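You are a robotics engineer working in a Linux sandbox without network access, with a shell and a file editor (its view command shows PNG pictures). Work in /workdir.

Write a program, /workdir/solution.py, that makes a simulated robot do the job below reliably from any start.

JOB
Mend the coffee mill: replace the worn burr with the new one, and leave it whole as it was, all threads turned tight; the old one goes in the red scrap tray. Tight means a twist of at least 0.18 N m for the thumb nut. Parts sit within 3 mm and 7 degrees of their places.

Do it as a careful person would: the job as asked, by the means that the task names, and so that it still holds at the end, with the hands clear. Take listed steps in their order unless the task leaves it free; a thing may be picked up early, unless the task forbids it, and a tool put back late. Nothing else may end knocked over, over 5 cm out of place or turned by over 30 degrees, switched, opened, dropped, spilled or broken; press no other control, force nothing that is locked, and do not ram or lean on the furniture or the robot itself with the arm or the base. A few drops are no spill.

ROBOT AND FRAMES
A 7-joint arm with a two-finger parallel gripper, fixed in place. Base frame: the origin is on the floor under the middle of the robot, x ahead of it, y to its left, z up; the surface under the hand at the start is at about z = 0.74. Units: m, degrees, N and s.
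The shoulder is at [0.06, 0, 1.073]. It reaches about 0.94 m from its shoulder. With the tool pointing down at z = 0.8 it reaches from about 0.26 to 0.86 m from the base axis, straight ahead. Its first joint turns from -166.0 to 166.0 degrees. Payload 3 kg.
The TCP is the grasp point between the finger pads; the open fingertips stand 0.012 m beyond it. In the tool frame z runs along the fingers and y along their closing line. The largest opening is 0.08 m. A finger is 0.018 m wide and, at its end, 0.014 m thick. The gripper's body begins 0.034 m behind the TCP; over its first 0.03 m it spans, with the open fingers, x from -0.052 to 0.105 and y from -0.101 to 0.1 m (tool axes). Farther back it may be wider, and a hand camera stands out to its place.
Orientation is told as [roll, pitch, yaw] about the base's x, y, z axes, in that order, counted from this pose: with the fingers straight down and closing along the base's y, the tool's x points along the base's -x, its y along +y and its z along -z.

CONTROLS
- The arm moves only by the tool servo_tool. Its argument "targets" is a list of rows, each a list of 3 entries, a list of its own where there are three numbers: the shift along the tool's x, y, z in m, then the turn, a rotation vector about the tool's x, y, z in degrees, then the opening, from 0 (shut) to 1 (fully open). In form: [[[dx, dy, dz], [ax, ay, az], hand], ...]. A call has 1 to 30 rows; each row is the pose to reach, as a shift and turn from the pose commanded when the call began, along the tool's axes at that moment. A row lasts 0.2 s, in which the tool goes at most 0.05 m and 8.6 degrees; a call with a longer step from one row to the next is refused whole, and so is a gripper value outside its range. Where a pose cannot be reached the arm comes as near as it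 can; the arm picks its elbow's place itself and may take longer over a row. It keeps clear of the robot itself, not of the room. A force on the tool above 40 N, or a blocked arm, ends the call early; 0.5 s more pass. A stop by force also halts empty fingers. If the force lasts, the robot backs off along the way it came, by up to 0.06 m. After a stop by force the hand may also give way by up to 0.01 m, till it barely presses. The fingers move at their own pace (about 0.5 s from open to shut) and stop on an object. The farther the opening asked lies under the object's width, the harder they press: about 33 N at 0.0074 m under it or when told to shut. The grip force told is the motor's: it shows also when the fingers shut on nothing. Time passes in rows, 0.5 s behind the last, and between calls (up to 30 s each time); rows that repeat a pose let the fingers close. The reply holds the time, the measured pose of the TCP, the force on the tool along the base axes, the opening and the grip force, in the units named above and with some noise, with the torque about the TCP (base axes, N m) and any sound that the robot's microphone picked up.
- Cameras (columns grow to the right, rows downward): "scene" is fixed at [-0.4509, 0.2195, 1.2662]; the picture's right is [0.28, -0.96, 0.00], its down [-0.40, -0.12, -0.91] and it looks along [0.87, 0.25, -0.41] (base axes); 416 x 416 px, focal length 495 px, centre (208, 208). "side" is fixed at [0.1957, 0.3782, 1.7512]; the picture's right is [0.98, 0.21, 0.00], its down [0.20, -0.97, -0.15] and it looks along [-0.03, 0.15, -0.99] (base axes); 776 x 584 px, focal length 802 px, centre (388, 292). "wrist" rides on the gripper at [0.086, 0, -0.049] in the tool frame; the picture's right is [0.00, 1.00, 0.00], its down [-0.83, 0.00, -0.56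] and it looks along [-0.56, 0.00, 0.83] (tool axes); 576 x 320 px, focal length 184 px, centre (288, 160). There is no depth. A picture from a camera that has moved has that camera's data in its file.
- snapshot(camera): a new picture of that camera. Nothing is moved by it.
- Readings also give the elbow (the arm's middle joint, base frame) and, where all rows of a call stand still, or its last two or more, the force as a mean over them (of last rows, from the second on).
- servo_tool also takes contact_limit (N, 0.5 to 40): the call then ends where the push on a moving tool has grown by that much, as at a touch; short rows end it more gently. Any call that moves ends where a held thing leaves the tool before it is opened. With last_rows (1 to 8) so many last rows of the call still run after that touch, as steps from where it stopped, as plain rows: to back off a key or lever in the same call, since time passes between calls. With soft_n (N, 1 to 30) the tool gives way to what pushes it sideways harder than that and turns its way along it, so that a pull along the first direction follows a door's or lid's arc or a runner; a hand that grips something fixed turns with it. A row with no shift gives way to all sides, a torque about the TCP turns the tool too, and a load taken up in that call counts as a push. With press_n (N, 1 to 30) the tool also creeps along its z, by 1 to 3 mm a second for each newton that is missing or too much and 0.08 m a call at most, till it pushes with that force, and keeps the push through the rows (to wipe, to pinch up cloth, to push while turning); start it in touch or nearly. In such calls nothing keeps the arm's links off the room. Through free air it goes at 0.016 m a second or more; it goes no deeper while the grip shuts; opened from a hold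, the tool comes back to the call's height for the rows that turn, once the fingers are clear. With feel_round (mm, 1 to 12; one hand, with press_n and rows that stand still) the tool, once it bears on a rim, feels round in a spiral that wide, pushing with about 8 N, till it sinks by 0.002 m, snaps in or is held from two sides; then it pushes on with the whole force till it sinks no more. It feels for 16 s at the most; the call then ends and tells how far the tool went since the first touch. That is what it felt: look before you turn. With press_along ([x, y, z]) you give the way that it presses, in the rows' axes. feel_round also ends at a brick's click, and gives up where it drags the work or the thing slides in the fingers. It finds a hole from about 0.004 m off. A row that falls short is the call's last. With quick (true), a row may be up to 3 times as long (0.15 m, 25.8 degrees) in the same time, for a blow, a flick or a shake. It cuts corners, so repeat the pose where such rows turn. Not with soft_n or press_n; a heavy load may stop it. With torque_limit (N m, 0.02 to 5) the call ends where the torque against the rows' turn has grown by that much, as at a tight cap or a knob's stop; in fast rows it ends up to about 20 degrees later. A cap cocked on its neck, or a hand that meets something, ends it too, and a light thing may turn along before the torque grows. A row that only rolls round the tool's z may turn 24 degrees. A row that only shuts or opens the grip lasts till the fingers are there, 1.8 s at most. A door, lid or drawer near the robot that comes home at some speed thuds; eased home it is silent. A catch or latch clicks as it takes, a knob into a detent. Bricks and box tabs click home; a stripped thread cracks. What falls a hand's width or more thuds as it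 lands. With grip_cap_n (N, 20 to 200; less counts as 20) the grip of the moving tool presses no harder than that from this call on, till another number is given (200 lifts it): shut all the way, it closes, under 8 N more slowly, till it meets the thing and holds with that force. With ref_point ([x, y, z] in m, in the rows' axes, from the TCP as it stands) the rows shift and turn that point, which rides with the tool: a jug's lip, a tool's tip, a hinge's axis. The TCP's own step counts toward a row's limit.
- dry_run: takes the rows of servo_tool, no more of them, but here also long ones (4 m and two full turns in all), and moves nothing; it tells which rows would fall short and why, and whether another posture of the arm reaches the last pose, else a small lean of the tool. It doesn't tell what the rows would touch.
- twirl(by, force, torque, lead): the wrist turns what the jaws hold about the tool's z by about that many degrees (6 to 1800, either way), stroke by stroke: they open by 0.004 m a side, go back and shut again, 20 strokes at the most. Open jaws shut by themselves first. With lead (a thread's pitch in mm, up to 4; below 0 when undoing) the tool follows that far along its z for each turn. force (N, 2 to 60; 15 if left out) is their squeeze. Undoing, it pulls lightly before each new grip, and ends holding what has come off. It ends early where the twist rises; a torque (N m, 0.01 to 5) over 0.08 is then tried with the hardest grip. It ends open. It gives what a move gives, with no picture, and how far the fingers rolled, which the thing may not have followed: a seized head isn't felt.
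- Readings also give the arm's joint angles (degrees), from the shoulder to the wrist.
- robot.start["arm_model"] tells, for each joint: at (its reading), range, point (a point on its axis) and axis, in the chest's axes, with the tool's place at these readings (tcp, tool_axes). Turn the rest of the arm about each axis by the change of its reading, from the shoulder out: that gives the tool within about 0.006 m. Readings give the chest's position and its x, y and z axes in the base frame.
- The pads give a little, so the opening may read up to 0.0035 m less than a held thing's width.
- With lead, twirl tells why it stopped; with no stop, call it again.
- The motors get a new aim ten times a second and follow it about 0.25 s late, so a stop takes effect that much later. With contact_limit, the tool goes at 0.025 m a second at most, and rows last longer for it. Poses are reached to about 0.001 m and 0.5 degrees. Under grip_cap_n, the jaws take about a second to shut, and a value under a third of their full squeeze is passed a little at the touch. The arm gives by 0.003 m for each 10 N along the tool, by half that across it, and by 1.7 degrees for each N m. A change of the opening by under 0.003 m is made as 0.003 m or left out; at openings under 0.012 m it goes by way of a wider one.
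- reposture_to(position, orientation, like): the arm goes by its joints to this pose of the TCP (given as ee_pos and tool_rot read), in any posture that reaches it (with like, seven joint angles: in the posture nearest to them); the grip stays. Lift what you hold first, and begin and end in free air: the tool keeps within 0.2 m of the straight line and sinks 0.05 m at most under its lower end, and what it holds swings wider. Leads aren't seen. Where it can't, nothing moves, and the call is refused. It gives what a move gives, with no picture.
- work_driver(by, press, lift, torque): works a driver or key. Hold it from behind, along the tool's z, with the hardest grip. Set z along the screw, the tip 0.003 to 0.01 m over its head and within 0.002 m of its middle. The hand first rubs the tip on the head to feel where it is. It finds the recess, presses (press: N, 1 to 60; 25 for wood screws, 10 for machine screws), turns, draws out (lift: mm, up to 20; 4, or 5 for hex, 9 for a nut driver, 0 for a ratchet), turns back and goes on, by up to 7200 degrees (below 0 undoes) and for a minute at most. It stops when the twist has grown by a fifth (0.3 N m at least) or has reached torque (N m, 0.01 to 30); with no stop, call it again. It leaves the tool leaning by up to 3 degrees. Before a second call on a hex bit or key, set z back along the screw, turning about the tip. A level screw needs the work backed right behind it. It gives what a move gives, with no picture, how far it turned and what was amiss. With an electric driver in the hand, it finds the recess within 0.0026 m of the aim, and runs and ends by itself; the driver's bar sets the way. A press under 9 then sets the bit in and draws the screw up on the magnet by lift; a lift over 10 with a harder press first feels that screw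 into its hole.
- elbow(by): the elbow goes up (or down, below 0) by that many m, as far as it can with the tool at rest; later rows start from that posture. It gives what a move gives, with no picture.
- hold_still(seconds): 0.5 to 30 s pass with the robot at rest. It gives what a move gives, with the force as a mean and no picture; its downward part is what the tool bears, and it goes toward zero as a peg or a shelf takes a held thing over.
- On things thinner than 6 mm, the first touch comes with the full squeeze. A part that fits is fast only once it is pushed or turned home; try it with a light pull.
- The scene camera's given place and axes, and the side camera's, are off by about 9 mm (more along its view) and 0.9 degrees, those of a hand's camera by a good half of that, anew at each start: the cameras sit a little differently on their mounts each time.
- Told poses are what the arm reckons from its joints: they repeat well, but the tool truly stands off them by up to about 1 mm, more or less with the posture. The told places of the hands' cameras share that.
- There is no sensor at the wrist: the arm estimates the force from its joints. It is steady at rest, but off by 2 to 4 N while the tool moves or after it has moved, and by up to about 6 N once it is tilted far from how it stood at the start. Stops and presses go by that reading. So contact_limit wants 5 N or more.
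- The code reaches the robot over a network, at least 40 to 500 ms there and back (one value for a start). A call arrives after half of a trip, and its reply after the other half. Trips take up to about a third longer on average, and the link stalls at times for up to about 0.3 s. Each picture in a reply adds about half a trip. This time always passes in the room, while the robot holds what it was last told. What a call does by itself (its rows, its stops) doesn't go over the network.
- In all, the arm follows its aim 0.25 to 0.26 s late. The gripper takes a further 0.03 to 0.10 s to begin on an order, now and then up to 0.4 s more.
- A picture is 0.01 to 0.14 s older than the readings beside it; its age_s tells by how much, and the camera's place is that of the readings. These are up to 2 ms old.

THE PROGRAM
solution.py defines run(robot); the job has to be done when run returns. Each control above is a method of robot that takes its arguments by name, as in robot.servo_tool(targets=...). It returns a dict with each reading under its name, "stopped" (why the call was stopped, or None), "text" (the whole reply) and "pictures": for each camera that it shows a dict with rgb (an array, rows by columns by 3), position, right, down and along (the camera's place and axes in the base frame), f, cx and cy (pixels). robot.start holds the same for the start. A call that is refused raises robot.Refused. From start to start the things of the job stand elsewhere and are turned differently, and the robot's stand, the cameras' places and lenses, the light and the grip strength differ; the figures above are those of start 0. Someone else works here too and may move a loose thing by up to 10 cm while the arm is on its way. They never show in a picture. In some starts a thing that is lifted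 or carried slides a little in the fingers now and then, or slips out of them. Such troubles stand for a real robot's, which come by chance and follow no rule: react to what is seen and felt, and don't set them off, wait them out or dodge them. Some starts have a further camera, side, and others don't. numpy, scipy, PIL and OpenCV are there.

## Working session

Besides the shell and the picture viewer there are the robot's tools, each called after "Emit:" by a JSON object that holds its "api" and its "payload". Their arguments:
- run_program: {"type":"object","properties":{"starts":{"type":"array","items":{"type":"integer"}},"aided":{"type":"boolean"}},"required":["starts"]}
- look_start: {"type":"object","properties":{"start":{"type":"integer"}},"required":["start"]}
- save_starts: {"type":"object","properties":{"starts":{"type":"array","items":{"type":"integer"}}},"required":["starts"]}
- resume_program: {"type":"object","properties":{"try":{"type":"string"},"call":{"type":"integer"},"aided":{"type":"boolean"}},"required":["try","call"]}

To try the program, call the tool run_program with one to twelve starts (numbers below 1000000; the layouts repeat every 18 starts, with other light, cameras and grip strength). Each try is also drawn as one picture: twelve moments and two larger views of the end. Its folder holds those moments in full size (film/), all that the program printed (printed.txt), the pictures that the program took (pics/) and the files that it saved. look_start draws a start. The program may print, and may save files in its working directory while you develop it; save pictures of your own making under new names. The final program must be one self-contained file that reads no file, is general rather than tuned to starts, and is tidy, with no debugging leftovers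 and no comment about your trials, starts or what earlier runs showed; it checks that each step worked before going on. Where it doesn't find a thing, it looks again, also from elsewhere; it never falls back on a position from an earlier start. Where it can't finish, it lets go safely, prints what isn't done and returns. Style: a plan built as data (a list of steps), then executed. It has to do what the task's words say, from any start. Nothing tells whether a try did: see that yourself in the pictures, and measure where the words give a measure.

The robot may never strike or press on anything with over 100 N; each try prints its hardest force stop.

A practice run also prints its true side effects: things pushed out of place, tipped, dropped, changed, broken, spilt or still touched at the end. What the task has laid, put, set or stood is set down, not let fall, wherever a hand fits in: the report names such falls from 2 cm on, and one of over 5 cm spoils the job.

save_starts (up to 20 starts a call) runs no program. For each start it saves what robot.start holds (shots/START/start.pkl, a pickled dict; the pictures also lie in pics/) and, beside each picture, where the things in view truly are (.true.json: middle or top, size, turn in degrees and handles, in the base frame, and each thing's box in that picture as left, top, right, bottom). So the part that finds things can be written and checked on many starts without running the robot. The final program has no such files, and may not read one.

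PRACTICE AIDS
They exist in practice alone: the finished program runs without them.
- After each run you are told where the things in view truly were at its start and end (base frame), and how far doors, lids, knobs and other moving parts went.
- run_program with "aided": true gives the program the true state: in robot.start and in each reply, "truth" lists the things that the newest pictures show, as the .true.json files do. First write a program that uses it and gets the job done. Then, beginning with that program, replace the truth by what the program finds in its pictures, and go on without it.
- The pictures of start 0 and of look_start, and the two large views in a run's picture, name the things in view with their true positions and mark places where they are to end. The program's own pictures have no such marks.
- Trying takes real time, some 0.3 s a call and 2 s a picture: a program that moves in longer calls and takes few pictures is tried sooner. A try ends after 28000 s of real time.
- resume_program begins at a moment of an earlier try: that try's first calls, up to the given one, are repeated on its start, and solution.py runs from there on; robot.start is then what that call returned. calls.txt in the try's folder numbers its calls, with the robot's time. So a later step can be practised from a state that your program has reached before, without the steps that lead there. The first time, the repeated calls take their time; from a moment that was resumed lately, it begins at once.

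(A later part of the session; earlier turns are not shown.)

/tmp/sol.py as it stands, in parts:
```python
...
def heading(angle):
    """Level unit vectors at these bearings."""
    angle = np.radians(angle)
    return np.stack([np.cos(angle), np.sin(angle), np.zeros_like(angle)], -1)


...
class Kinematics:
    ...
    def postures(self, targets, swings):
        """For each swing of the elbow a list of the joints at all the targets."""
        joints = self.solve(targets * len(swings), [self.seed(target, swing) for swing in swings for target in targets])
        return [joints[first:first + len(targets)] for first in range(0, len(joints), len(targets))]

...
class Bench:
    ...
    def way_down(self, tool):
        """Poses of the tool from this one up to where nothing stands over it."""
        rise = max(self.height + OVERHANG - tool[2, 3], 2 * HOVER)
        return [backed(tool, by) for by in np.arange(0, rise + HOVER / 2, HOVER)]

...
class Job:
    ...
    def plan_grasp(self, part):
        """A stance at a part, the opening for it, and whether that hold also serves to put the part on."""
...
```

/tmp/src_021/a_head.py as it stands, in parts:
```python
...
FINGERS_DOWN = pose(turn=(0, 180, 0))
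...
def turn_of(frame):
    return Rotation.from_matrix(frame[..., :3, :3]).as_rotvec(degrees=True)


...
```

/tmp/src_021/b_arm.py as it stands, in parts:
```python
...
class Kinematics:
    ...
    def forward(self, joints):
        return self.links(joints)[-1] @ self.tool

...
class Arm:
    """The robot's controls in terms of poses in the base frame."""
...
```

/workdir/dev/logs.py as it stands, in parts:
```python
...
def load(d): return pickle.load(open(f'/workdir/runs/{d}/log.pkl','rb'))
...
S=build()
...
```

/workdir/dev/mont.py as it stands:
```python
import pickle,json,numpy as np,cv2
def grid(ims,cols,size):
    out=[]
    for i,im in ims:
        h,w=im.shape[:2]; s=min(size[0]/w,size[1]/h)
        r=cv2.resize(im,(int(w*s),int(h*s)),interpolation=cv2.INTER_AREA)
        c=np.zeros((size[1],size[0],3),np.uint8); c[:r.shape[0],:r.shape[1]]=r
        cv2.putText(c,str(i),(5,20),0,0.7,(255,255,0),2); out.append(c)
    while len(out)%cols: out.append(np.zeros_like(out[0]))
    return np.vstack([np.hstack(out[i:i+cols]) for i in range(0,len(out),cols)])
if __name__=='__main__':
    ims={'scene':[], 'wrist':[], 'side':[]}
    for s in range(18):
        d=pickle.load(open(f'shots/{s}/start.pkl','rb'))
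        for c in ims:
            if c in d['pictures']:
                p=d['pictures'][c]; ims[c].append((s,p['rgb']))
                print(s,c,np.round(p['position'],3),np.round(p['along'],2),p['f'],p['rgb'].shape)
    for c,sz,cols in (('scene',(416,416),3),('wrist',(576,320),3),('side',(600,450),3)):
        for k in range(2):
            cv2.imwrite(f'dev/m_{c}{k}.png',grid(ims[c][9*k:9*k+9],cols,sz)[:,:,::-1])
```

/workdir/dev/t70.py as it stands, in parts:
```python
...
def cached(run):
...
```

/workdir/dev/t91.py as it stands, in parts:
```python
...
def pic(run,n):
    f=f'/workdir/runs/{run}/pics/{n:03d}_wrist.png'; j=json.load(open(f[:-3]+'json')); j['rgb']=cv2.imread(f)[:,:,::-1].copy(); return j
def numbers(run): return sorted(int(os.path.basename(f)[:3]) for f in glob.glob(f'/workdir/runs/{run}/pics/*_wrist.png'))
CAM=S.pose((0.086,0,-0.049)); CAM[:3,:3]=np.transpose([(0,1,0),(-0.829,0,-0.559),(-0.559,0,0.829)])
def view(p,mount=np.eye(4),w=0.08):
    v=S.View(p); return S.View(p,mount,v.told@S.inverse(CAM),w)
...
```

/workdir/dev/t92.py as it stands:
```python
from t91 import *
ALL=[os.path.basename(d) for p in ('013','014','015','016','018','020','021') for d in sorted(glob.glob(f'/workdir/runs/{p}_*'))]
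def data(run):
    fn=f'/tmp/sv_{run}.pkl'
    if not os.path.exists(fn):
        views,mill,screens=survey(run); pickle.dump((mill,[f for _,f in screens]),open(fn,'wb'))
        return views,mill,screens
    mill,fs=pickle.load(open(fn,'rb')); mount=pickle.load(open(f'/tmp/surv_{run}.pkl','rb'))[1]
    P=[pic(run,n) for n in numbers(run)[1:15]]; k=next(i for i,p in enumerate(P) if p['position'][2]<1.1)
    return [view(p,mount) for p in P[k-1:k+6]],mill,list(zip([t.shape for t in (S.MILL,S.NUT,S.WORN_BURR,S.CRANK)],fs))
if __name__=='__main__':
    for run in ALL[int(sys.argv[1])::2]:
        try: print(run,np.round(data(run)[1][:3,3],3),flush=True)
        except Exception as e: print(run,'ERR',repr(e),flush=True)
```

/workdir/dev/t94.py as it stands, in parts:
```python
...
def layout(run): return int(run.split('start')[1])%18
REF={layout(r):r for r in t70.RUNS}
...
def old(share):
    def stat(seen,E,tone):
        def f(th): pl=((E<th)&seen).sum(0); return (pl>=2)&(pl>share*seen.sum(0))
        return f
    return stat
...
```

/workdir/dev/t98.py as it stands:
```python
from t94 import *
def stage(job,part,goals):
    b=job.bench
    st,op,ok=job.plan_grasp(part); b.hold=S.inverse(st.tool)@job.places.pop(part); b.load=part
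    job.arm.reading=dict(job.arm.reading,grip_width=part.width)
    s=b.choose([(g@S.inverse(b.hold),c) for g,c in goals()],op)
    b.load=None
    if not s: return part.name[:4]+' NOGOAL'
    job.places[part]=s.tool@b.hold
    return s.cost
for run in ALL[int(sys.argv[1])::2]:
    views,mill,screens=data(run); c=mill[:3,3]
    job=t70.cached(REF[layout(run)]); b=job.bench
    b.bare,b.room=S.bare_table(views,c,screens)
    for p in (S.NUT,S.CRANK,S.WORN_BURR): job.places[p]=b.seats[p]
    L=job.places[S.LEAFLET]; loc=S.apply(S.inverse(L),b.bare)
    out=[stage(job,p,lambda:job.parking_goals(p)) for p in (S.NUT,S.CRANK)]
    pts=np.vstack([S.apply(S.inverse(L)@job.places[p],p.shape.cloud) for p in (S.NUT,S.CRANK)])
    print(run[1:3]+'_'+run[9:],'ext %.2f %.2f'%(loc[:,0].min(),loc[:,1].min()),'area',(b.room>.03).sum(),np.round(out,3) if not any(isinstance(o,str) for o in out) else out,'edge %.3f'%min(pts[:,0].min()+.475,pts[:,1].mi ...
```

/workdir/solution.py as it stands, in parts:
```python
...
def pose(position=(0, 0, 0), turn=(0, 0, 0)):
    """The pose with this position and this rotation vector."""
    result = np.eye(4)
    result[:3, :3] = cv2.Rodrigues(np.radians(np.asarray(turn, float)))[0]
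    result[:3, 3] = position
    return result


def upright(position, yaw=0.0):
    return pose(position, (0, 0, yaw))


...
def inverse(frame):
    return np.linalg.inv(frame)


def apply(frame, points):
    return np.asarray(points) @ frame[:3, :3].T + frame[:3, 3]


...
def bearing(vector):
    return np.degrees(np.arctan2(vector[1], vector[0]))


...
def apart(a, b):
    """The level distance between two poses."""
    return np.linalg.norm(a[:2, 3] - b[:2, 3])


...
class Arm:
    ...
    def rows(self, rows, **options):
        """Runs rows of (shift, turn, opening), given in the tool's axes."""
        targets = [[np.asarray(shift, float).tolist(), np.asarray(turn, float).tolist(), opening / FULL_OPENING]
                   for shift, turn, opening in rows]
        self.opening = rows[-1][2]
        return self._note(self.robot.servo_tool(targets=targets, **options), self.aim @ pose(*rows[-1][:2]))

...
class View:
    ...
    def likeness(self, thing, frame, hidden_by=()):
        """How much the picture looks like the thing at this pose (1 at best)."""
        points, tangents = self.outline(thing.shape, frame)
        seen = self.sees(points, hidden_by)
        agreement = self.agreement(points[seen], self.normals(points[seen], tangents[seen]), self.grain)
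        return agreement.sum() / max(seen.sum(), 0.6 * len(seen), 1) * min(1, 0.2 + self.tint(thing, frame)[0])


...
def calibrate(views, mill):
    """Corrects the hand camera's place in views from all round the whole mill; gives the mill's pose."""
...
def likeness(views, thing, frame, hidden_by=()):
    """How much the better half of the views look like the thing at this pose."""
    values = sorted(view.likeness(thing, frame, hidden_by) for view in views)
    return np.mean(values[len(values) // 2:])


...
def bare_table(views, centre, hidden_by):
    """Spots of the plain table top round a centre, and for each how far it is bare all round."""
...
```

```bash
cd /workdir; cat src/*.py > solution.py; cd dev; head -30 ../runs/022_start112/printed.txt; python - <<'EOF'
from logs import *
import os
for run in ['022_start112']+[os.path.basename(d) for d in sorted(glob.glob('/workdir/runs/016_*'))]:
    log=load(run); rows=[]
    for i,(n,k,r) in enumerate(log):
        if 'ft_force' in r and n!='snapshot' and n!='start':
            f=np.array(r['ft_force']); rows.append((round(float(np.linalg.norm(f))),i,'<'.join(x for x in k['stack'] if x not in('rows','line','perform','g','_perform','run'))[:34],np.round(f).astype(int).tolist()))
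    print(run,sorted(rows,reverse=True)[:4 if run[:3]=='022' else 2])
EOF
```

```text
# survey 0.0   spot mill [(0.63, 0), (0.35, 0), (0.29, 0)] (0.3878 0.4982 0.7400 t0 y46) 
  spot leaflet stand [(0.77, 0), (0.44, 0), (0.41, 0)] (0.5688 0.7111 0.7403 t0 y46) 
  spot scrap tray [(0.7, 0), (0.31, 0), (0.24, 0)] (0.3918 0.3563 0.7403 t0 y47) 
  spot new burr [(0.69, 0), (0.21, 0), (0.12, 0)] (0.2149 0.4809 0.7403 t0 y0) 

# take thumb nut 40.3 -0.4 0.4 1.3 1.8 2.5 3.1 3.9 4.4 5.3 5.8 6.8 
# park thumb nut 183.5   carry stance 0.002 sw0 lean0 [0.314 0.651 0.754]
  hold moved [0.6 0.1 1.1] [-0.   0.1  0. ]
  short -0.9 (goal tilt 0)

# park crank 197.7   plan_grasp stance 0.011 sw0 lean-0 [0.382 0.495 0.882]
  on spindle crank -1.1 -0.2
  carry stance 0.016 sw0 lean-0 [0.262 0.619 0.755]
  hold moved [-0.1  0.2 -1.1] [-0.   2.4 -0.2]
  short -0.5 (goal tilt 0)

# scrap worn burr 233.3   plan_grasp stance 0.020 sw0 lean-0 [0.382 0.495 0.865]
  on spindle worn burr 1.0 
  carry stance 0.003 sw0 lean0 [0.377 0.34  0.787]
  hold moved [0.9 0.3 5.5] [-0.2 -3.   0. ]
  spot scrap tray [(0.58, 0), (0.25, 0), (0.13, 0)] (0.3938 0.3636 0.7403 t0 y47) 
  short 2.7 (goal tilt 0)

# put_on new burr 262.3   plan_grasp stance 0.000 sw0 lean0 [0.215 0.481 0.783]
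  spot new burr [(0.68, 0), (0.23, 0), (0.21, 0)] (0.2155 0.4824 0.7403 t0 y0) 
  carry stance 0.020 sw0 lean-0 [0.382 0.496 0.865]
  hold moved [0.1 0.3 0.5] [-0.2 -0.2  0. ]
  short -0.6 (goal tilt 0)
  on spindle new burr 0.6 
022_start112 [(5, 83, 'roll<turn_nut<unscrew<take', [-4, -2, 1]), (5, 59, 'roll<turn_nut<unscrew<take', [-4, -2, 1]), (4, 71, 'roll<turn_nut<unscrew<take', [-4, -1, 1]), (4, 53, 'roll<turn_nut<unscrew<take', [-4, 1, 1])]
016_start42 [(7, 395, 'roll<turn_nut<tighten', [-2, -6, 0]), (6, 84, 'roll<turn_nut<unscrew<take', [-5, -3, -1])]
016_start49 [(8, 224, 'set_fingers<grip<pick_up<take<put_', [8, -2, -1]), (7, 309, 'set_fingers<grip<pick_up<take<put_', [6, -2, 0])]
016_start53 [(5, 280, 'roll<turn_nut<run_down', [-2, 1, 4]), (4, 304, 'roll<turn_nut<tighten', [-2, -2, 2])]
016_start54 [(22, 157, 'swing<go<look_from<look_round<exam', [-3, -8, 21]), (4, 441, 'roll<turn_nut<tighten', [-1, 3, 1])]
016_start55 [(5, 77, 'roll<turn_nut<unscrew<take', [2, 4, -1]), (4, 105, 'set_fingers<grip<pick_up<take<park', [3, 3, 0])]
016_start56 [(5, 173, 'swing<go<look_from<look_round<scan', [-4, -2, -2]), (5, 110, 'swing<go<carry<set_down<park', [-5, 0, -1])]
016_start57 [(12, 86, 'roll<turn_nut<unscrew<take', [-6, 10, 4]), (12, 56, 'roll<turn_nut<unscrew<take', [-4, 11, 1])]
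016_start58 [(4, 257, 'roll<turn_nut<run_down', [4, 1, 0]), (4, 76, 'set_fingers<grip<unscrew<take', [1, 4, -1])]
016_start59 [(5, 241, 'set_fingers<grip<run_down', [4, -3, 0]), (5, 193, 'set_fingers<grip<run_down', [3, -3, 1])]
016_start60 [(6, 239, 'roll<turn_nut<run_down', [-4, -2, 4]), (5, 227, 'roll<turn_nut<run_down', [-4, -2, 1])]
016_start61 [(6, 272, 'roll<turn_nut<tighten', [-3, 5, -1]), (6, 230, 'roll<turn_nut<run_down', [-4, 0, 3])]
016_start62 [(13, 92, 'roll<turn_nut<unscrew<take', [-8, -9, 4]), (11, 501, 'roll<turn_nut<tighten', [3, -10, 3])]
```

```bash
cd /workdir; printf 'def run(robot):\n    print(robot.start["text"])\n' > solution.py
```

```text
(no output)
```

Emit:
{"api": "resume_program", "payload": {"try": "021_start112", "call": 179}}

```text
start 112: the program ran to its end; ended at 394 s after 0 calls; force stops 1, the hardest at 40 N; side effects: cm nut is still touched; picture: runs/023_start112/film.png
truly, at the start (base frame, m): new burr middle [0.215, 0.482, 0.762], turned -161.0 degrees; mill crank middle [0.416, 0.504, 0.882], turned 15.0 degrees; thumb nut middle [0.382, 0.495, 0.89], turned -45.0 degrees; worn burr middle [0.382, 0.495, 0.844], turned -45.0 degrees; scrap top [0.389, 0.358, 0.744], turned 46.0 degrees; red scrap tray middle [0.389, 0.358, 0.75], turned 46.0 degrees
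truly, at the end (base frame, m): new burr middle [0.382, 0.495, 0.844], turned -89.0 degrees; mill crank middle [0.416, 0.505, 0.881], turned 16.0 degrees; thumb nut middle [0.382, 0.495, 0.898], turned -28.0 degrees; worn burr middle [0.377, 0.34, 0.766], turned 32.0 degrees; scrap top [0.389, 0.358, 0.744], turned 46.0 degrees; red scrap tray middle [0.389, 0.358, 0.75], turned 46.0 degrees; fermenting jar leaflet middle [0.57, 0.712, 0.873], turned 135.0 degrees; tower ring middle [0.05, 0.721, 0.75], turned -45.0 degrees; tower ring middle [0.173, 0.845, 0.75], turned -45.0 degrees
clock: 394.1
ee_pos: [0.3811, 0.4953, 0.9054]
tool_rot: [0.1, -0.5, 15.8]
ft_force: [-5.2, -6.7, 7.8]
mean force: [-0.64, -0.82, 7.63]
ft_torque: [-0.04, 0.02, 0.01]
grip_width: 0.0244
gripper_force: 41.0
joint angles: [56.2, 19.6, 0.9, 118.6, -0.9, 41.3, 41.9]
elbow: [0.161, 0.1527, 1.3431]
joints allow a turn about the tool's z of: [110.0, -280.0]
the tool went since the first touch: [-0.0005, -0.0002, -0.0002]
chest position: [-0.0002, -0.0003, 1.0731]
chest axes: [[1.0, 0.0, 0.0002], [0.0, 1.0, 0.0003], [-0.0002, -0.0003, 1.0]]
stops so far: 1, the hardest at 40 N
```

```bash
cd /workdir; cat src/*.py > solution.py; cd dev; export OMP_NUM_THREADS=1; cat > t101.py <<'EOF'
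from t94 import *
if sys.argv[1]=='0':
    for run in [r for r in ALL if layout(r)==0]+ALL[5::9]:
        P=[pic(run,n) for n in numbers(run)[1:15]]; k=next(i for i,p in enumerate(P) if p['position'][2]<1.1)
        views=[view(p) for p in P[k:k+6]]; old=data(run)[1]; t=time.time()
        mill=S.pose((.004,-.003,0))@old@S.upright((0,0,0),36)
        mill=S.calibrate(views,mill); mill=S.calibrate(views,mill)
        print(run,np.round(mill[:2,3],4),'d %.2f mm'%(1e3*S.apart(mill,old)),'yaw %.1f'%((S.bearing(mill[:3,0])+22.5)%45-22.5),'like %.2f'%S.likeness(views,S.WHOLE_MILL,mill),'%.0fs'%(time.time()-t),flush=True)
else:
    out=[]
    for run in ALL:
        views,mill,screens=data(run); bare,room=S.bare_table(views,mill[:3,3],screens)
        loc=S.apply(S.inverse(t70.cached(REF[layout(run)]).places[S.LEAFLET]),bare)
        out.append((run,round(loc[:,0].min(),3),round(loc[:,1].min(),3),int((room>.03).sum())))
    for k in (1,2,3): print(sorted(out,key=lambda x:x[k])[:4])
    print([o for o in out if layout(o[0])==10])
EOF
(python -W ignore t101.py 0 > /tmp/o0 2>&1 &) ; python -W ignore t101.py 1; sed -i 's/^for run in ALL\[int(sys.argv\[1\])::2\]:/for run in [r for r in ALL if layout(r) in (1,10,11)]:/' t98.py; python -W ignore t98.py; cat /tmp/o0
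```

```text
[('018_start111', np.float64(-0.464), np.float64(-0.259), 5160), ('013_start22', np.float64(-0.463), np.float64(-0.255), 4764), ('013_start24', np.float64(-0.463), np.float64(-0.259), 4561), ('013_start21', np.float64(-0.462), np.float64(-0.253), 5117)]
[('013_start24', np.float64(-0.463), np.float64(-0.259), 4561), ('018_start109', np.float64(-0.459), np.float64(-0.259), 4161), ('018_start111', np.float64(-0.464), np.float64(-0.259), 5160), ('013_start20', np.float64(-0.459), np.float64(-0.258), 4765)]
[('013_start19', np.float64(-0.457), np.float64(-0.249), 3234), ('014_start37', np.float64(-0.459), np.float64(-0.252), 3241), ('015_start36', np.float64(-0.455), np.float64(-0.257), 3638), ('014_start36', np.float64(-0.458), np.float64(-0.248), 3790)]
[('013_start28', np.float64(-0.456), np.float64(-0.244), 4817), ('015_start46', np.float64(-0.457), np.float64(-0.249), 4709), ('018_start100', np.float64(-0.457), np.float64(-0.25), 4895), ('020_start208', np.float64(-0.458), np.float64(-0.25), 4888), ('021_start118', np.float64(-0.456), np.float64(-0.253), 4908)]
13_19 ext -0.46 -0.25 area 3234 [0.06  0.059] edge 0.069
13_28 ext -0.46 -0.24 area 4817 [0.051 0.052] edge 0.042
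13_29 ext -0.46 -0.25 area 4711 [0.049 0.074] edge 0.058
14_37 ext -0.46 -0.25 area 3241 [0.058 0.067] edge 0.037
15_46 ext -0.46 -0.25 area 4709 [0.049 0.052] edge 0.102
15_47 ext -0.46 -0.25 area 4936 [0.039 0.077] edge 0.043
16_55 ext -0.46 -0.25 area 4305 [0.055 0.066] edge 0.067
18_100 ext -0.46 -0.25 area 4895 [0.043 0.052] edge 0.101
18_101 ext -0.46 -0.25 area 4714 [0.038 0.074] edge 0.041
18_109 ext -0.46 -0.26 area 4161 [0.055 0.066] edge 0.059
20_208 ext -0.46 -0.25 area 4888 [0.046 0.051] edge 0.109
21_118 ext -0.46 -0.25 area 4908 [0.046 0.054] edge 0.110
21_119 ext -0.46 -0.25 area 4501 [0.054 0.07 ] edge 0.082
013_start18 [0.2113 0.6078] d 0.01 mm yaw 0.0 like 0.65 15s
014_start36 [0.2127 0.6077] d 0.22 mm yaw -0.3 like 0.67 16s
015_start36 [0.2127 0.6077] d 8.55 mm yaw -0.4 like 0.67 15s
016_start54 [0.2127 0.6079] d 0.15 mm yaw -0.1 like 0.63 14s
018_start108 [0.2128 0.6076] d 0.07 mm yaw -0.0 like 0.67 13s
020_start216 [0.2128 0.6081] d 0.06 mm yaw -0.1 like 0.68 16s
013_start23 [ 0.6725 -0.4162] d 0.01 mm yaw -0.3 like 0.72 14s
014_start32 [0.453 0.566] d 0.01 mm yaw 0.1 like 0.74 15s
014_start41 [ 0.6721 -0.4166] d 0.00 mm yaw -0.4 like 0.76 15s
015_start49 [0.4177 0.6008] d 0.01 mm yaw -0.1 like 0.67 14s
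016_start56 [0.3808 0.4952] d 0.01 mm yaw 0.7 like 0.75 13s
018_start102 [0.6695 0.029 ] d 0.07 mm yaw 0.3 like 0.72 14s
018_start111 [ 0.5662 -0.524 ] d 0.03 mm yaw -0.5 like 0.70 15s
021_start116 [0.4173 0.459 ] d 0.01 mm yaw 0.2 like 0.71 15s
```

```bash
cd /workdir; cat src/*.py > solution.py; rm -rf /tmp/src_024; cp -r src /tmp/src_024; awk 'length>120' solution.py; python -c "import ast;ast.parse(open('solution.py').read())"; sed -n '/^def patches_with/,/^# ---.* moving/p' solution.py
```

```text
def patches_with(mask, seeds):
    """Those connected patches of a mask that hold a seed."""
    labels = cv2.connectedComponents(np.uint8(mask))[1]
    return np.isin(labels, labels[mask & seeds])


def bare_table(views, centre, hidden_by):
    """Spots of the plain table top round a centre, and for each how far it is bare all round.

    An edge counts if most of the views show it; a faint one only where it goes on from a clear one.
    """
    step, count = 0.004, 201
    ticks = (np.arange(count) - count // 2) * step
    spots = centre + grid(ticks, ticks, [0])
    energies = np.sort([np.where(view.sees(spots, hidden_by),
                                 view.sample(cv2.dilate(view.energy, np.ones((3, 3))), view.project(spots)), np.inf)
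                        for view in views], 0)
    rank = np.maximum(2 * np.isfinite(energies).sum(0) // 5, 1)
    slope = np.sqrt(energies[rank, np.arange(len(spots))]).reshape(count, count)
    distance = np.hypot(ticks, ticks[:, None])
    noise = np.percentile(slope[(distance < 0.2) & np.isfinite(slope)], 25)
    faint = np.uint8(slope > 0.014 + 1.4 * noise)
    plain = 1 - faint * patches_with(cv2.dilate(faint, np.ones((7, 7))) > 0, slope > 0.035)
    room = cv2.distanceTransform(np.pad(plain, 1), cv2.DIST_L2, 5)[1:-1, 1:-1] * step
    joined = patches_with(room > 0.012, distance < 0.12)
    return spots[joined.ravel()], room[joined]


# ------------------------------------------------------------------------------ moving
```

Emit:
{"api": "run_program", "payload": {"starts": [125,126,127,128,129,130,131,132,133,134,135,136]}}

```text
start 125: the program ran to its end; ended at 513 s after 294 calls; force stops 0; side effects: none; picture: runs/024_start125/film.png
truly, at the start (base frame, m): new burr middle [0.29, 0.536, 0.762], turned -163.0 degrees; mill crank middle [0.451, 0.61, 0.882], turned 15.0 degrees; thumb nut middle [0.417, 0.601, 0.89], turned -45.0 degrees; worn burr middle [0.417, 0.601, 0.844], turned -45.0 degrees; scrap top [0.285, 0.753, 0.744], turned 5.0 degrees
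truly, at the end (base frame, m): new burr middle [0.417, 0.601, 0.844], turned -73.0 degrees; mill crank middle [0.45, 0.609, 0.882], turned 14.0 degrees; thumb nut middle [0.417, 0.601, 0.89], turned -104.0 degrees; worn burr middle [0.284, 0.744, 0.766], turned -40.0 degrees; scrap top [0.285, 0.753, 0.744], turned 5.0 degrees; red scrap tray middle [0.285, 0.753, 0.75], turned 5.0 degrees; tower ring middle [0.085, 0.827, 0.75], turned -45.0 degrees; tower ring middle [0.208, 0.951, 0.75], turned -45.0 degrees; fermenting jar leaflet middle [0.605, 0.818, 0.873], turned 135.0 degrees; amber coffee chamber middle [0.031, 0.972, 0.773], turned -45.0 degrees
The mill has its new burr, and the worn one is in the scrap tray.

start 126: the program ran to its end; ended at 383 s after 164 calls; force stops 0; side effects: none; picture: runs/024_start126/film.png
truly, at the start (base frame, m): new burr middle [0.363, 0.62, 0.762], turned -120.0 degrees; mill crank middle [0.221, 0.574, 0.882], turned -75.0 degrees; thumb nut middle [0.212, 0.608, 0.89], turned -135.0 degrees; worn burr middle [0.212, 0.608, 0.844], turned -135.0 degrees; scrap top [0.086, 0.515, 0.744], turned -53.0 degrees; fermenting jar leaflet middle [0.429, 0.42, 0.873], turned 45.0 degrees; lid insert middle [0.626, 0.286, 0.748], turned -135.0 degrees
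truly, at the end (base frame, m): new burr middle [0.212, 0.608, 0.844], turned -120.0 degrees; mill crank middle [0.212, 0.416, 0.755], turned -162.0 degrees; thumb nut middle [0.332, 0.721, 0.747], turned -77.0 degrees; worn burr middle [0.085, 0.516, 0.766], turned 156.0 degrees; scrap top [0.086, 0.515, 0.744], turned -53.0 degrees; fermenting jar leaflet middle [0.429, 0.42, 0.873], turned 45.0 degrees; red scrap tray middle [0.086, 0.515, 0.75], turned -53.0 degrees
Stopped, as the arm finds no way there. Not done: put the crank on; put the thumb nut on; run the thumb nut down; tighten the thumb nut; check the mill; check the scrap tray.

start 127: the program ran to its end; ended at 534 s after 297 calls; force stops 0; side effects: none; picture: runs/024_start127/film.png
truly, at the start (base frame, m): new burr middle [0.348, 0.66, 0.762], turned 91.0 degrees; mill crank middle [0.557, 0.575, 0.882], turned 15.0 degrees; thumb nut middle [0.523, 0.566, 0.89], turned -45.0 degrees; worn burr middle [0.523, 0.566, 0.844], turned -45.0 degrees; scrap top [0.581, 0.413, 0.744], turned 24.0 degrees
truly, at the end (base frame, m): new burr middle [0.523, 0.565, 0.844], turned -164.0 degrees; mill crank middle [0.557, 0.574, 0.882], turned 13.0 degrees; thumb nut middle [0.523, 0.566, 0.89], turned 144.0 degrees; worn burr middle [0.58, 0.414, 0.766], turned -7.0 degrees; scrap top [0.581, 0.413, 0.744], turned 24.0 degrees; red scrap tray middle [0.581, 0.413, 0.75], turned 24.0 degrees
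The mill has its new burr, and the worn one is in the scrap tray.

start 128: the program ran to its end; ended at 982 s after 436 calls; force stops 0; side effects: none; picture: runs/024_start128/film.png
truly, at the start (base frame, m): new burr middle [0.542, 0.48, 0.762], turned 87.0 degrees; mill crank middle [0.416, 0.504, 0.882], turned 15.0 degrees; thumb nut middle [0.382, 0.495, 0.89], turned -45.0 degrees; worn burr middle [0.382, 0.495, 0.844], turned -45.0 degrees; scrap top [0.444, 0.337, 0.744], turned 11.0 degrees
truly, at the end (base frame, m): new burr middle [0.382, 0.495, 0.844], turned 42.0 degrees; mill crank middle [0.415, 0.503, 0.882], turned 13.0 degrees; thumb nut middle [0.382, 0.495, 0.89], turned -16.0 degrees; worn burr middle [0.445, 0.338, 0.766], turned -4.0 degrees; scrap top [0.444, 0.337, 0.744], turned 11.0 degrees; red scrap tray middle [0.444, 0.337, 0.75], turned 11.0 degrees
The thumb nut slipped out of the fingers.
The crank slipped out of the fingers.
The crank slipped out of the fingers.
The mill has its new burr, and the worn one is in the scrap tray.

start 129: the program ran to its end; ended at 693 s after 330 calls; force stops 0; side effects: none; picture: runs/024_start129/film.png
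truly, at the start (base frame, m): new burr middle [0.554, -0.684, 0.762], turned -97.0 degrees; mill crank middle [0.575, -0.557, 0.882], turned -75.0 degrees; thumb nut middle [0.566, -0.523, 0.89], turned -135.0 degrees; worn burr middle [0.566, -0.523, 0.844], turned -135.0 degrees; scrap top [0.407, -0.519, 0.744], turned -47.0 degrees
truly, at the end (base frame, m): new burr middle [0.566, -0.523, 0.844], turned 172.0 degrees; mill crank middle [0.573, -0.557, 0.882], turned -78.0 degrees; thumb nut middle [0.566, -0.523, 0.89], turned 85.0 degrees; worn burr middle [0.405, -0.521, 0.766], turned 147.0 degrees; scrap top [0.407, -0.519, 0.744], turned -47.0 degrees; red scrap tray middle [0.407, -0.519, 0.75], turned -47.0 degrees
The mill has its new burr, and the worn one is in the scrap tray.

start 130: the program ran to its end; ended at 494 s after 295 calls; force stops 0; side effects: none; picture: runs/024_start130/film.png
truly, at the start (base frame, m): new burr middle [0.215, 0.482, 0.762], turned -161.0 degrees; mill crank middle [0.416, 0.504, 0.882], turned 15.0 degrees; thumb nut middle [0.382, 0.495, 0.89], turned -45.0 degrees; worn burr middle [0.382, 0.495, 0.844], turned -45.0 degrees; scrap top [0.389, 0.358, 0.744], turned 46.0 degrees; red scrap tray middle [0.389, 0.358, 0.75], turned 46.0 degrees
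truly, at the end (base frame, m): new burr middle [0.382, 0.496, 0.844], turned -119.0 degrees; mill crank middle [0.415, 0.504, 0.882], turned 15.0 degrees; thumb nut middle [0.382, 0.495, 0.89], turned 160.0 degrees; worn burr middle [0.373, 0.344, 0.766], turned -44.0 degrees; scrap top [0.389, 0.358, 0.744], turned 46.0 degrees; red scrap tray middle [0.389, 0.358, 0.75], turned 46.0 degrees
The mill has its new burr, and the worn one is in the scrap tray.

start 131: the program ran to its end; ended at 505 s after 299 calls; force stops 0; side effects: none; picture: runs/024_start131/film.png
truly, at the start (base frame, m): new burr middle [0.828, -0.391, 0.762], turned 147.0 degrees; mill crank middle [0.681, -0.451, 0.882], turned -75.0 degrees; thumb nut middle [0.672, -0.417, 0.89], turned -135.0 degrees; worn burr middle [0.672, -0.417, 0.844], turned -135.0 degrees; scrap top [0.512, -0.435, 0.744], turned -50.0 degrees; red scrap tray middle [0.512, -0.435, 0.75], turned -50.0 degrees
truly, at the end (base frame, m): new burr middle [0.671, -0.417, 0.844], turned 43.0 degrees; mill crank middle [0.679, -0.451, 0.882], turned -78.0 degrees; thumb nut middle [0.672, -0.417, 0.89], turned 177.0 degrees; worn burr middle [0.513, -0.437, 0.766], turned 159.0 degrees; scrap top [0.512, -0.435, 0.744], turned -50.0 degrees; red scrap tray middle [0.512, -0.435, 0.75], turned -50.0 degrees
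The mill has its new burr, and the worn one is in the scrap tray.

start 132: the program ran to its end; ended at 550 s after 306 calls; force stops 0; side effects: none; picture: runs/024_start132/film.png
truly, at the start (base frame, m): new burr middle [0.225, 0.574, 0.762], turned 106.0 degrees; mill crank middle [0.415, 0.575, 0.882], turned 15.0 degrees; thumb nut middle [0.382, 0.566, 0.89], turned -45.0 degrees; worn burr middle [0.382, 0.566, 0.844], turned -45.0 degrees; scrap top [0.4, 0.427, 0.744], turned 54.0 degrees; red scrap tray middle [0.4, 0.427, 0.75], turned 54.0 degrees
truly, at the end (base frame, m): new burr middle [0.382, 0.566, 0.844], turned 164.0 degrees; mill crank middle [0.415, 0.574, 0.882], turned 13.0 degrees; thumb nut middle [0.382, 0.566, 0.89], turned 65.0 degrees; worn burr middle [0.39, 0.411, 0.766], turned -36.0 degrees; scrap top [0.4, 0.427, 0.744], turned 54.0 degrees; red scrap tray middle [0.4, 0.427, 0.75], turned 54.0 degrees
The mill has its new burr, and the worn one is in the scrap tray.

start 133: the program ran to its end; ended at 566 s after 295 calls; force stops 0; side effects: none; picture: runs/024_start133/film.png
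truly, at the start (base frame, m): new burr middle [0.201, 0.712, 0.762], turned 84.0 degrees; mill crank middle [0.15, 0.562, 0.882], turned -30.0 degrees; thumb nut middle [0.12, 0.58, 0.89], turned -90.0 degrees; worn burr middle [0.12, 0.58, 0.844], turned -90.0 degrees; scrap top [0.063, 0.442, 0.744], turned -36.0 degrees
truly, at the end (base frame, m): new burr middle [0.12, 0.58, 0.844], turned 84.0 degrees; mill crank middle [0.15, 0.562, 0.882], turned -31.0 degrees; thumb nut middle [0.12, 0.58, 0.89], turned 113.0 degrees; worn burr middle [0.064, 0.442, 0.766], turned -63.0 degrees; scrap top [0.063, 0.442, 0.744], turned -36.0 degrees; red scrap tray middle [0.063, 0.442, 0.75], turned -36.0 degrees; fermenting jar leaflet middle [0.406, 0.6, 0.873], turned 90.0 degrees
The mill has its new burr, and the worn one is in the scrap tray.

start 134: the program ran to its end; ended at 589 s after 294 calls; force stops 0; side effects: none; picture: runs/024_start134/film.png
truly, at the start (base frame, m): new burr middle [0.369, 0.341, 0.762], turned -178.0 degrees; mill crank middle [0.451, 0.469, 0.882], turned 15.0 degrees; thumb nut middle [0.417, 0.46, 0.89], turned -45.0 degrees; worn burr middle [0.417, 0.46, 0.844], turned -45.0 degrees; scrap top [0.494, 0.303, 0.744], turned 35.0 degrees
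truly, at the end (base frame, m): new burr middle [0.417, 0.46, 0.844], turned -179.0 degrees; mill crank middle [0.451, 0.468, 0.882], turned 14.0 degrees; thumb nut middle [0.417, 0.46, 0.89], turned -120.0 degrees; worn burr middle [0.494, 0.307, 0.766], turned -10.0 degrees; scrap top [0.494, 0.303, 0.744], turned 35.0 degrees; red scrap tray middle [0.494, 0.303, 0.75], turned 35.0 degrees
The mill has its new burr, and the worn one is in the scrap tray.

start 135: the program ran to its end; ended at 595 s after 308 calls; force stops 0; side effects: none; picture: runs/024_start135/film.png
truly, at the start (base frame, m): new burr middle [0.398, 0.639, 0.762], turned 71.0 degrees; mill crank middle [0.486, 0.504, 0.882], turned 15.0 degrees; thumb nut middle [0.453, 0.495, 0.89], turned -45.0 degrees; worn burr middle [0.453, 0.495, 0.844], turned -45.0 degrees; scrap top [0.593, 0.382, 0.744], turned 34.0 degrees
truly, at the end (base frame, m): new burr middle [0.453, 0.495, 0.844], turned 119.0 degrees; mill crank middle [0.486, 0.503, 0.882], turned 13.0 degrees; thumb nut middle [0.453, 0.495, 0.89], turned 163.0 degrees; worn burr middle [0.594, 0.383, 0.766], turned 3.0 degrees; scrap top [0.593, 0.382, 0.744], turned 34.0 degrees; red scrap tray middle [0.593, 0.382, 0.75], turned 34.0 degrees; fermenting jar leaflet middle [0.641, 0.712, 0.873], turned 135.0 degrees
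The mill has its new burr, and the worn one is in the scrap tray.

start 136: the program ran to its end; ended at 804 s after 331 calls; force stops 0; side effects: none; picture: runs/024_start136/film.png
truly, at the start (base frame, m): new burr middle [0.611, 0.309, 0.762], turned -77.0 degrees; mill crank middle [0.612, 0.4, 0.882], turned -120.0 degrees; thumb nut middle [0.63, 0.43, 0.89], turned -180.0 degrees; worn burr middle [0.63, 0.43, 0.844], turned 180.0 degrees; scrap top [0.48, 0.515, 0.744], turned 91.0 degrees; fermenting jar leaflet middle [0.65, 0.144, 0.873], turned 0.0 degrees
truly, at the end (base frame, m): new burr middle [0.63, 0.43, 0.844], turned -123.0 degrees; mill crank middle [0.612, 0.401, 0.882], turned -121.0 degrees; thumb nut middle [0.63, 0.43, 0.89], turned 25.0 degrees; worn burr middle [0.481, 0.515, 0.766], turned -178.0 degrees; scrap top [0.48, 0.515, 0.744], turned 91.0 degrees; red scrap tray middle [0.48, 0.515, 0.75], turned 91.0 degrees
The mill has its new burr, and the worn one is in the scrap tray.
```

```bash
cd /workdir/runs; tail -32 024_start126/calls.txt; cd ../dev; python - <<'EOF'
from t91 import *
run='024_start126'
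for n in numbers(run)[-7:]:
    v=view(pic(run,n)); t=v.told@S.inverse(CAM); print(n,np.round(t[:3,3],3),'yaw %.0f'%S.bearing(-t[:3,0]),'lean %.0f'%np.degrees(np.arcsin(t[2,0])))
EOF
grep -l "REFUSED" ../runs/*/printed.txt; grep -h "REFUSED" ../runs/*/printed.txt | cut -c1-400 | sort | uniq -c | sort -rn | head -20
```

```text
129 313.0 s servo_tool
130 314.6 s servo_tool
131 316.3 s servo_tool
132 317.9 s servo_tool
133 319.7 s reposture_to
134 322.1 s reposture_to
135 323.5 s reposture_to
136 324.0 s snapshot
137 326.3 s servo_tool
138 329.5 s servo_tool
139 331.2 s servo_tool
140 334.0 s servo_tool
141 335.7 s reposture_to
142 337.5 s reposture_to
143 338.0 s snapshot
144 340.1 s servo_tool
145 347.1 s servo_tool
146 348.6 s servo_tool
147 350.4 s servo_tool
148 351.0 s snapshot
149 354.0 s servo_tool
150 356.7 s reposture_to
151 358.4 s reposture_to
152 358.9 s snapshot
153 365.1 s servo_tool
154 367.6 s reposture_to
155 369.7 s reposture_to
156 372.3 s reposture_to
157 374.4 s reposture_to
158 376.3 s reposture_to
159 378.4 s servo_tool
160 382.7 s servo_tool
138 [0.269 0.452 0.796] yaw -30 lean 0
149 [0.212 0.609 0.926] yaw 105 lean -0
157 [0.086 0.516 0.838] yaw 36 lean -0
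167 [0.365 0.621 0.844] yaw 45 lean -0
174 [0.212 0.609 0.964] yaw 45 lean -0
180 [0.213 0.609 0.926] yaw 45 lean -0
185 [0.269 0.453 0.815] yaw -30 lean -0
../runs/013_start18/printed.txt
../runs/016_start42/printed.txt
../runs/017_start3/printed.txt
../runs/020_start205/printed.txt
      5 REFUSED reposture_to it found no way there; nothing moved
```

View /workdir/runs/024_start126/film.png

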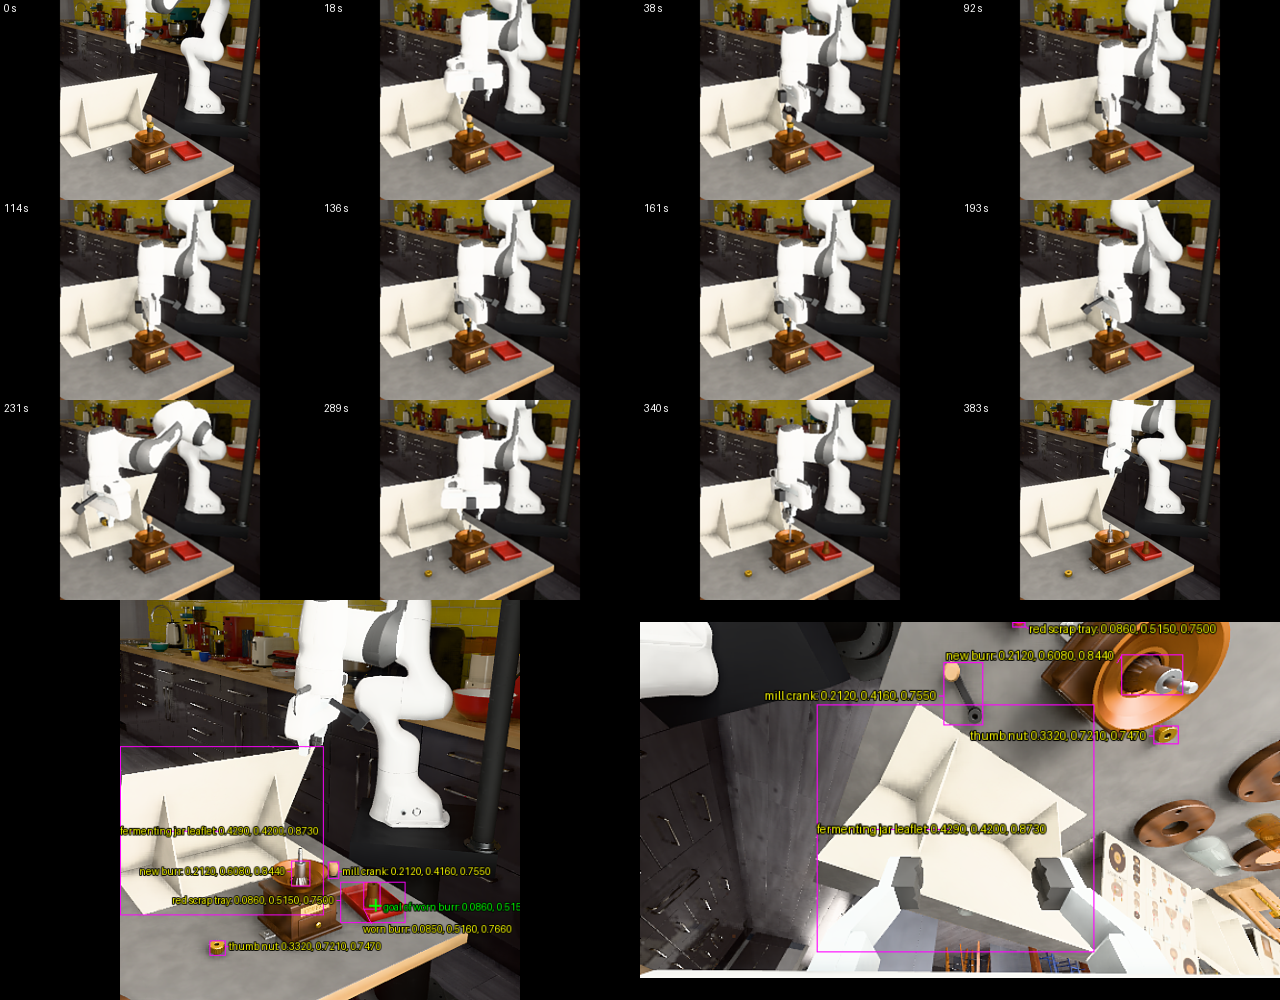

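```bash
cd /workdir/dev; export OMP_NUM_THREADS=1; cat > t102.py <<'EOF'
from t70 import *
job=cached('016_start54'); b=job.bench; K=b.kinematics
job.places[S.NEW_BURR]=b.seats[S.NEW_BURR]; job.places[S.NUT]=S.upright((.332,.721,.74))
for dx,dy,dyaw in ((0,0,0),(.001,.001,1),(-.001,-.001,-1),(0.001,-.001,0)):
    job.places[S.CRANK]=S.upright(np.array((.212+dx,.416+dy,.74))-.0345*S.heading(-162),-162+dyaw)
    st,op,ok=job.plan_grasp(S.CRANK); t=st.tool
    print(ok,np.round(t[:3,3],3),'yaw %.0f lean %.0f'%(S.bearing(-t[:3,0]),np.degrees(np.arcsin(t[2,0]))),st.swing,round(st.cost,3))
    for j in K.postures(b.way_down(t),[st.swing])[0]: print('   ',np.round(j))
print(K.low,K.high)
import os
for run in ('013_start18','016_start42','017_start3','020_start205'):
    log=load(run)
    for i,(n,k,r) in enumerate(log):
        if 'refused' in r:
            prev=next(x[2] for x in log[i::-1] if 'joint angles' in x[2])
            print(run,i,np.round(prev['joint angles']),'->',np.round(k['like']),np.round(k['position'],2),np.round(k['orientation']))
EOF
python t102.py
```

```text
True [0.245 0.427 0.756] yaw -12 lean -10 -60 0.051
    [142.  60. -60. 135.  79.  40.  34.]
    [138.  38. -60. 141.  51.  29.  48.]
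    [131.  13. -60. 145.   3.  27.  81.]
    [128.  -4. -60. 144. -22.  39.  97.]
    [130. -17. -60. 140. -32.  52. 104.]
True [0.246 0.428 0.756] yaw -11 lean -10 -60 0.052
    [142.  60. -60. 135.  79.  40.  33.]
    [138.  38. -60. 141.  52.  29.  47.]
    [131.  13. -60. 145.   3.  27.  79.]
    [128.  -4. -60. 144. -21.  38.  96.]
    [130. -17. -60. 140. -32.  52. 103.]
True [0.244 0.426 0.756] yaw -13 lean -10 -60 0.05
    [142.  60. -60. 135.  78.  40.  35.]
    [138.  38. -60. 141.  51.  29.  50.]
    [131.  13. -60. 146.   2.  27.  82.]
    [128.  -4. -60. 144. -22.  39.  98.]
    [130. -18. -60. 140. -32.  53. 105.]
True [0.246 0.426 0.756] yaw -12 lean -10 -60 0.05
    [142.  60. -60. 135.  79.  40.  34.]
    [138.  38. -60. 141.  51.  29.  48.]
    [130.  13. -60. 146.   3.  27.  81.]
    [128.  -4. -60. 144. -22.  39.  97.]
    [130. -17. -60. 140. -32.  52. 104.]
[-164.  -99. -164.    6. -164.  -33. -209.] [164.  99. 164. 174. 164. 179. 119.]
013_start18 265 [ 91.  66. -56.  53.  56.  79. 103.] -> [ 98.  51.   0.  65. -40. 101. -46.] [0.11 0.66 0.94] [  0.  54. 150.]
013_start18 266 [ 91.  66. -56.  53.  56.  79. 103.] -> [ 98.  51.   0.  65. -41. 101. -46.] [0.11 0.66 0.94] [  0.  54. 150.]
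016_start42 228 [  45.   48.    1.   82.   -6.   74. -189.] -> [36. 65.  0. 57. 43. 84. 51.] [0.55 0.52 0.82] [  0.  48. -30.]
017_start3 198 [-33.  66.  -2.  54. -10.  38.  27.] -> [-18.  62.   0.  65. -61.  83. -52.] [ 0.68 -0.38  0.84] [ 0. 63. 60.]
020_start205 188 [ 94.  56.  -0.  72. -23.  51.  93.] -> [102.  62.   0.  68. -70.  71. -53.] [0.06 0.76 0.82] [   0.   63. -165.]
```

```bash
cd /workdir; cat src/a_head.py src/b_arm.py > solution.py; cat >> solution.py <<'EOF'


def run(robot):
    arm = Arm(robot); K = arm.kinematics
    def attempt(j):
        j = np.array(j, float); t = K.forward(j)
        a = Rotation.from_matrix((t @ FINGERS_DOWN)[:3, :3]).as_euler("xyz", degrees=True)
        try:
            r = robot.reposture_to(position=t[:3, 3].tolist(), orientation=a.tolist(), like=j.tolist()); arm.reading = r; arm.aim = arm.tool
            print(j.astype(int), 'ok', np.round(arm.joints).astype(int), np.round(r['elbow'], 2), r['stopped'])
        except robot.Refused as e:
            print(j.astype(int), 'REFUSED', e)
            c = inverse(arm.tool) @ t
            try: print('   dry:', robot.dry_run(targets=[[c[:3, 3].tolist(), turn_of(c).tolist(), 1]])['text'][:300].replace('\n', ' | '))
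            except robot.Refused as e: print('   dry refused', e)
    way = [[130, -40, -60, 115, -32, 70, 104], [130, -17, -60, 140, -32, 52, 104], [128, -4, -60, 144, -22, 39, 97], [131, 13, -60, 145, 3, 27, 81], [138, 38, -60, 141, 51, 29, 48]]
    attempt([80, -40, -30, 115, -15, 70, 60])
    for j in way + way[-2::-1]: attempt(j)
    attempt([80, -40, -30, 115, -15, 70, 60]); attempt([10, -40, -30, 115, -15, 70, 60])
    for j in way + [[142, 60, -60, 135, 79, 40, 34]]: attempt(np.array(j) - [150, 0, 0, 0, 0, 0, 0])
EOF
```

```text
(no output)
```

Emit:
{"api": "run_program", "payload": {"starts": [126], "aided": true}}

```text
start 126: the program ran to its end; ended at 36 s after 19 calls; force stops 0; side effects: none; picture: runs/025_start126/film.png
truly, at the start (base frame, m): new burr middle [0.363, 0.62, 0.762], turned -120.0 degrees; mill crank middle [0.221, 0.574, 0.882], turned -75.0 degrees; thumb nut middle [0.212, 0.608, 0.89], turned -135.0 degrees; worn burr middle [0.212, 0.608, 0.844], turned -135.0 degrees; scrap top [0.086, 0.515, 0.744], turned -53.0 degrees; fermenting jar leaflet middle [0.429, 0.42, 0.873], turned 45.0 degrees; lid insert middle [0.626, 0.286, 0.748], turned -135.0 degrees
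truly, at the end (base frame, m): new burr middle [0.363, 0.62, 0.762], turned -120.0 degrees; mill crank middle [0.221, 0.574, 0.882], turned -75.0 degrees; thumb nut middle [0.212, 0.608, 0.89], turned -135.0 degrees; worn burr middle [0.212, 0.608, 0.844], turned -135.0 degrees; scrap top [0.086, 0.515, 0.744], turned -53.0 degrees
[ 80 -40 -30 115 -15  70  60] ok [ 76 -38 -28 115 -12  70  57] [ 0.06 -0.14  1.37] None
[130 -40 -60 115 -32  70 104] ok [125 -35 -58 116 -27  68 101] [ 0.2  -0.08  1.36] None
[130 -17 -60 140 -32  52 104] ok [125 -15 -55 140 -29  51 102] [0.14 0.01 1.39] None
[128  -4 -60 144 -22  39  97] ok [127  -4 -59 144 -21  39  96] [0.1  0.06 1.39] None
[131  13 -60 145   3  27  81] ok [129  13 -58 145   2  27  82] [0.04 0.13 1.37] None
[138  38 -60 141  51  29  48] REFUSED it found no way there; nothing moved
   dry: every row is in reach
[131  13 -60 145   3  27  81] ok [129  13 -58 145   2  27  82] [0.04 0.13 1.37] None
[128  -4 -60 144 -22  39  97] ok [131  -4 -63 144 -22  39  97] [0.11 0.06 1.39] None
[130 -17 -60 140 -32  52 104] ok [126 -15 -56 140 -30  51 102] [0.14 0.01 1.39] None
[130 -40 -60 115 -32  70 104] ok [125 -35 -58 116 -27  68 101] [ 0.2  -0.08  1.36] None
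[ 80 -40 -30 115 -15  70  60] ok [ 76 -38 -28 115 -12  70  58] [ 0.06 -0.14  1.37] None
[ 10 -40 -30 115 -15  70  60] ok [  9 -40 -30 115 -14  70  59] [-0.08 -0.06  1.36] None
[-20 -40 -60 115 -32  70 104] ok [-23 -38 -59 116 -29  68 102] [-0.11 -0.    1.35] None
[-20 -17 -60 140 -32  52 104] ok [-23 -16 -57 140 -31  51 103] [-0.01 -0.05  1.39] None
[-22  -4 -60 144 -22  39  97] ok [-23  -4 -59 144 -22  39  97] [ 0.05 -0.07  1.39] None
[-19  13 -60 145   3  27  81] ok [-19  13 -60 145   3  27  81] [ 0.14 -0.1   1.37] None
[-12  38 -60 141  51  29  48] ok [-12  37 -60 141  50  29  49] [ 0.26 -0.12  1.3 ] None
[ -8  60 -60 135  79  40  34] ok [ -9  58 -59 135  77  38  35] [ 0.34 -0.12  1.2 ] None
```

```bash
cd /workdir; cat src/*.py > solution.py; cat runs/025_start126/printed.txt
```

```text
[ 80 -40 -30 115 -15  70  60] ok [ 76 -38 -28 115 -12  70  57] [ 0.06 -0.14  1.37] None
[130 -40 -60 115 -32  70 104] ok [125 -35 -58 116 -27  68 101] [ 0.2  -0.08  1.36] None
[130 -17 -60 140 -32  52 104] ok [125 -15 -55 140 -29  51 102] [0.14 0.01 1.39] None
[128  -4 -60 144 -22  39  97] ok [127  -4 -59 144 -21  39  96] [0.1  0.06 1.39] None
[131  13 -60 145   3  27  81] ok [129  13 -58 145   2  27  82] [0.04 0.13 1.37] None
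[138  38 -60 141  51  29  48] REFUSED it found no way there; nothing moved
   dry: every row is in reach
[131  13 -60 145   3  27  81] ok [129  13 -58 145   2  27  82] [0.04 0.13 1.37] None
[128  -4 -60 144 -22  39  97] ok [131  -4 -63 144 -22  39  97] [0.11 0.06 1.39] None
[130 -17 -60 140 -32  52 104] ok [126 -15 -56 140 -30  51 102] [0.14 0.01 1.39] None
[130 -40 -60 115 -32  70 104] ok [125 -35 -58 116 -27  68 101] [ 0.2  -0.08  1.36] None
[ 80 -40 -30 115 -15  70  60] ok [ 76 -38 -28 115 -12  70  58] [ 0.06 -0.14  1.37] None
[ 10 -40 -30 115 -15  70  60] ok [  9 -40 -30 115 -14  70  59] [-0.08 -0.06  1.36] None
[-20 -40 -60 115 -32  70 104] ok [-23 -38 -59 116 -29  68 102] [-0.11 -0.    1.35] None
[-20 -17 -60 140 -32  52 104] ok [-23 -16 -57 140 -31  51 103] [-0.01 -0.05  1.39] None
[-22  -4 -60 144 -22  39  97] ok [-23  -4 -59 144 -22  39  97] [ 0.05 -0.07  1.39] None
[-19  13 -60 145   3  27  81] ok [-19  13 -60 145   3  27  81] [ 0.14 -0.1   1.37] None
[-12  38 -60 141  51  29  48] ok [-12  37 -60 141  50  29  49] [ 0.26 -0.12  1.3 ] None
[ -8  60 -60 135  79  40  34] ok [ -9  58 -59 135  77  38  35] [ 0.34 -0.12  1.2 ] None
```

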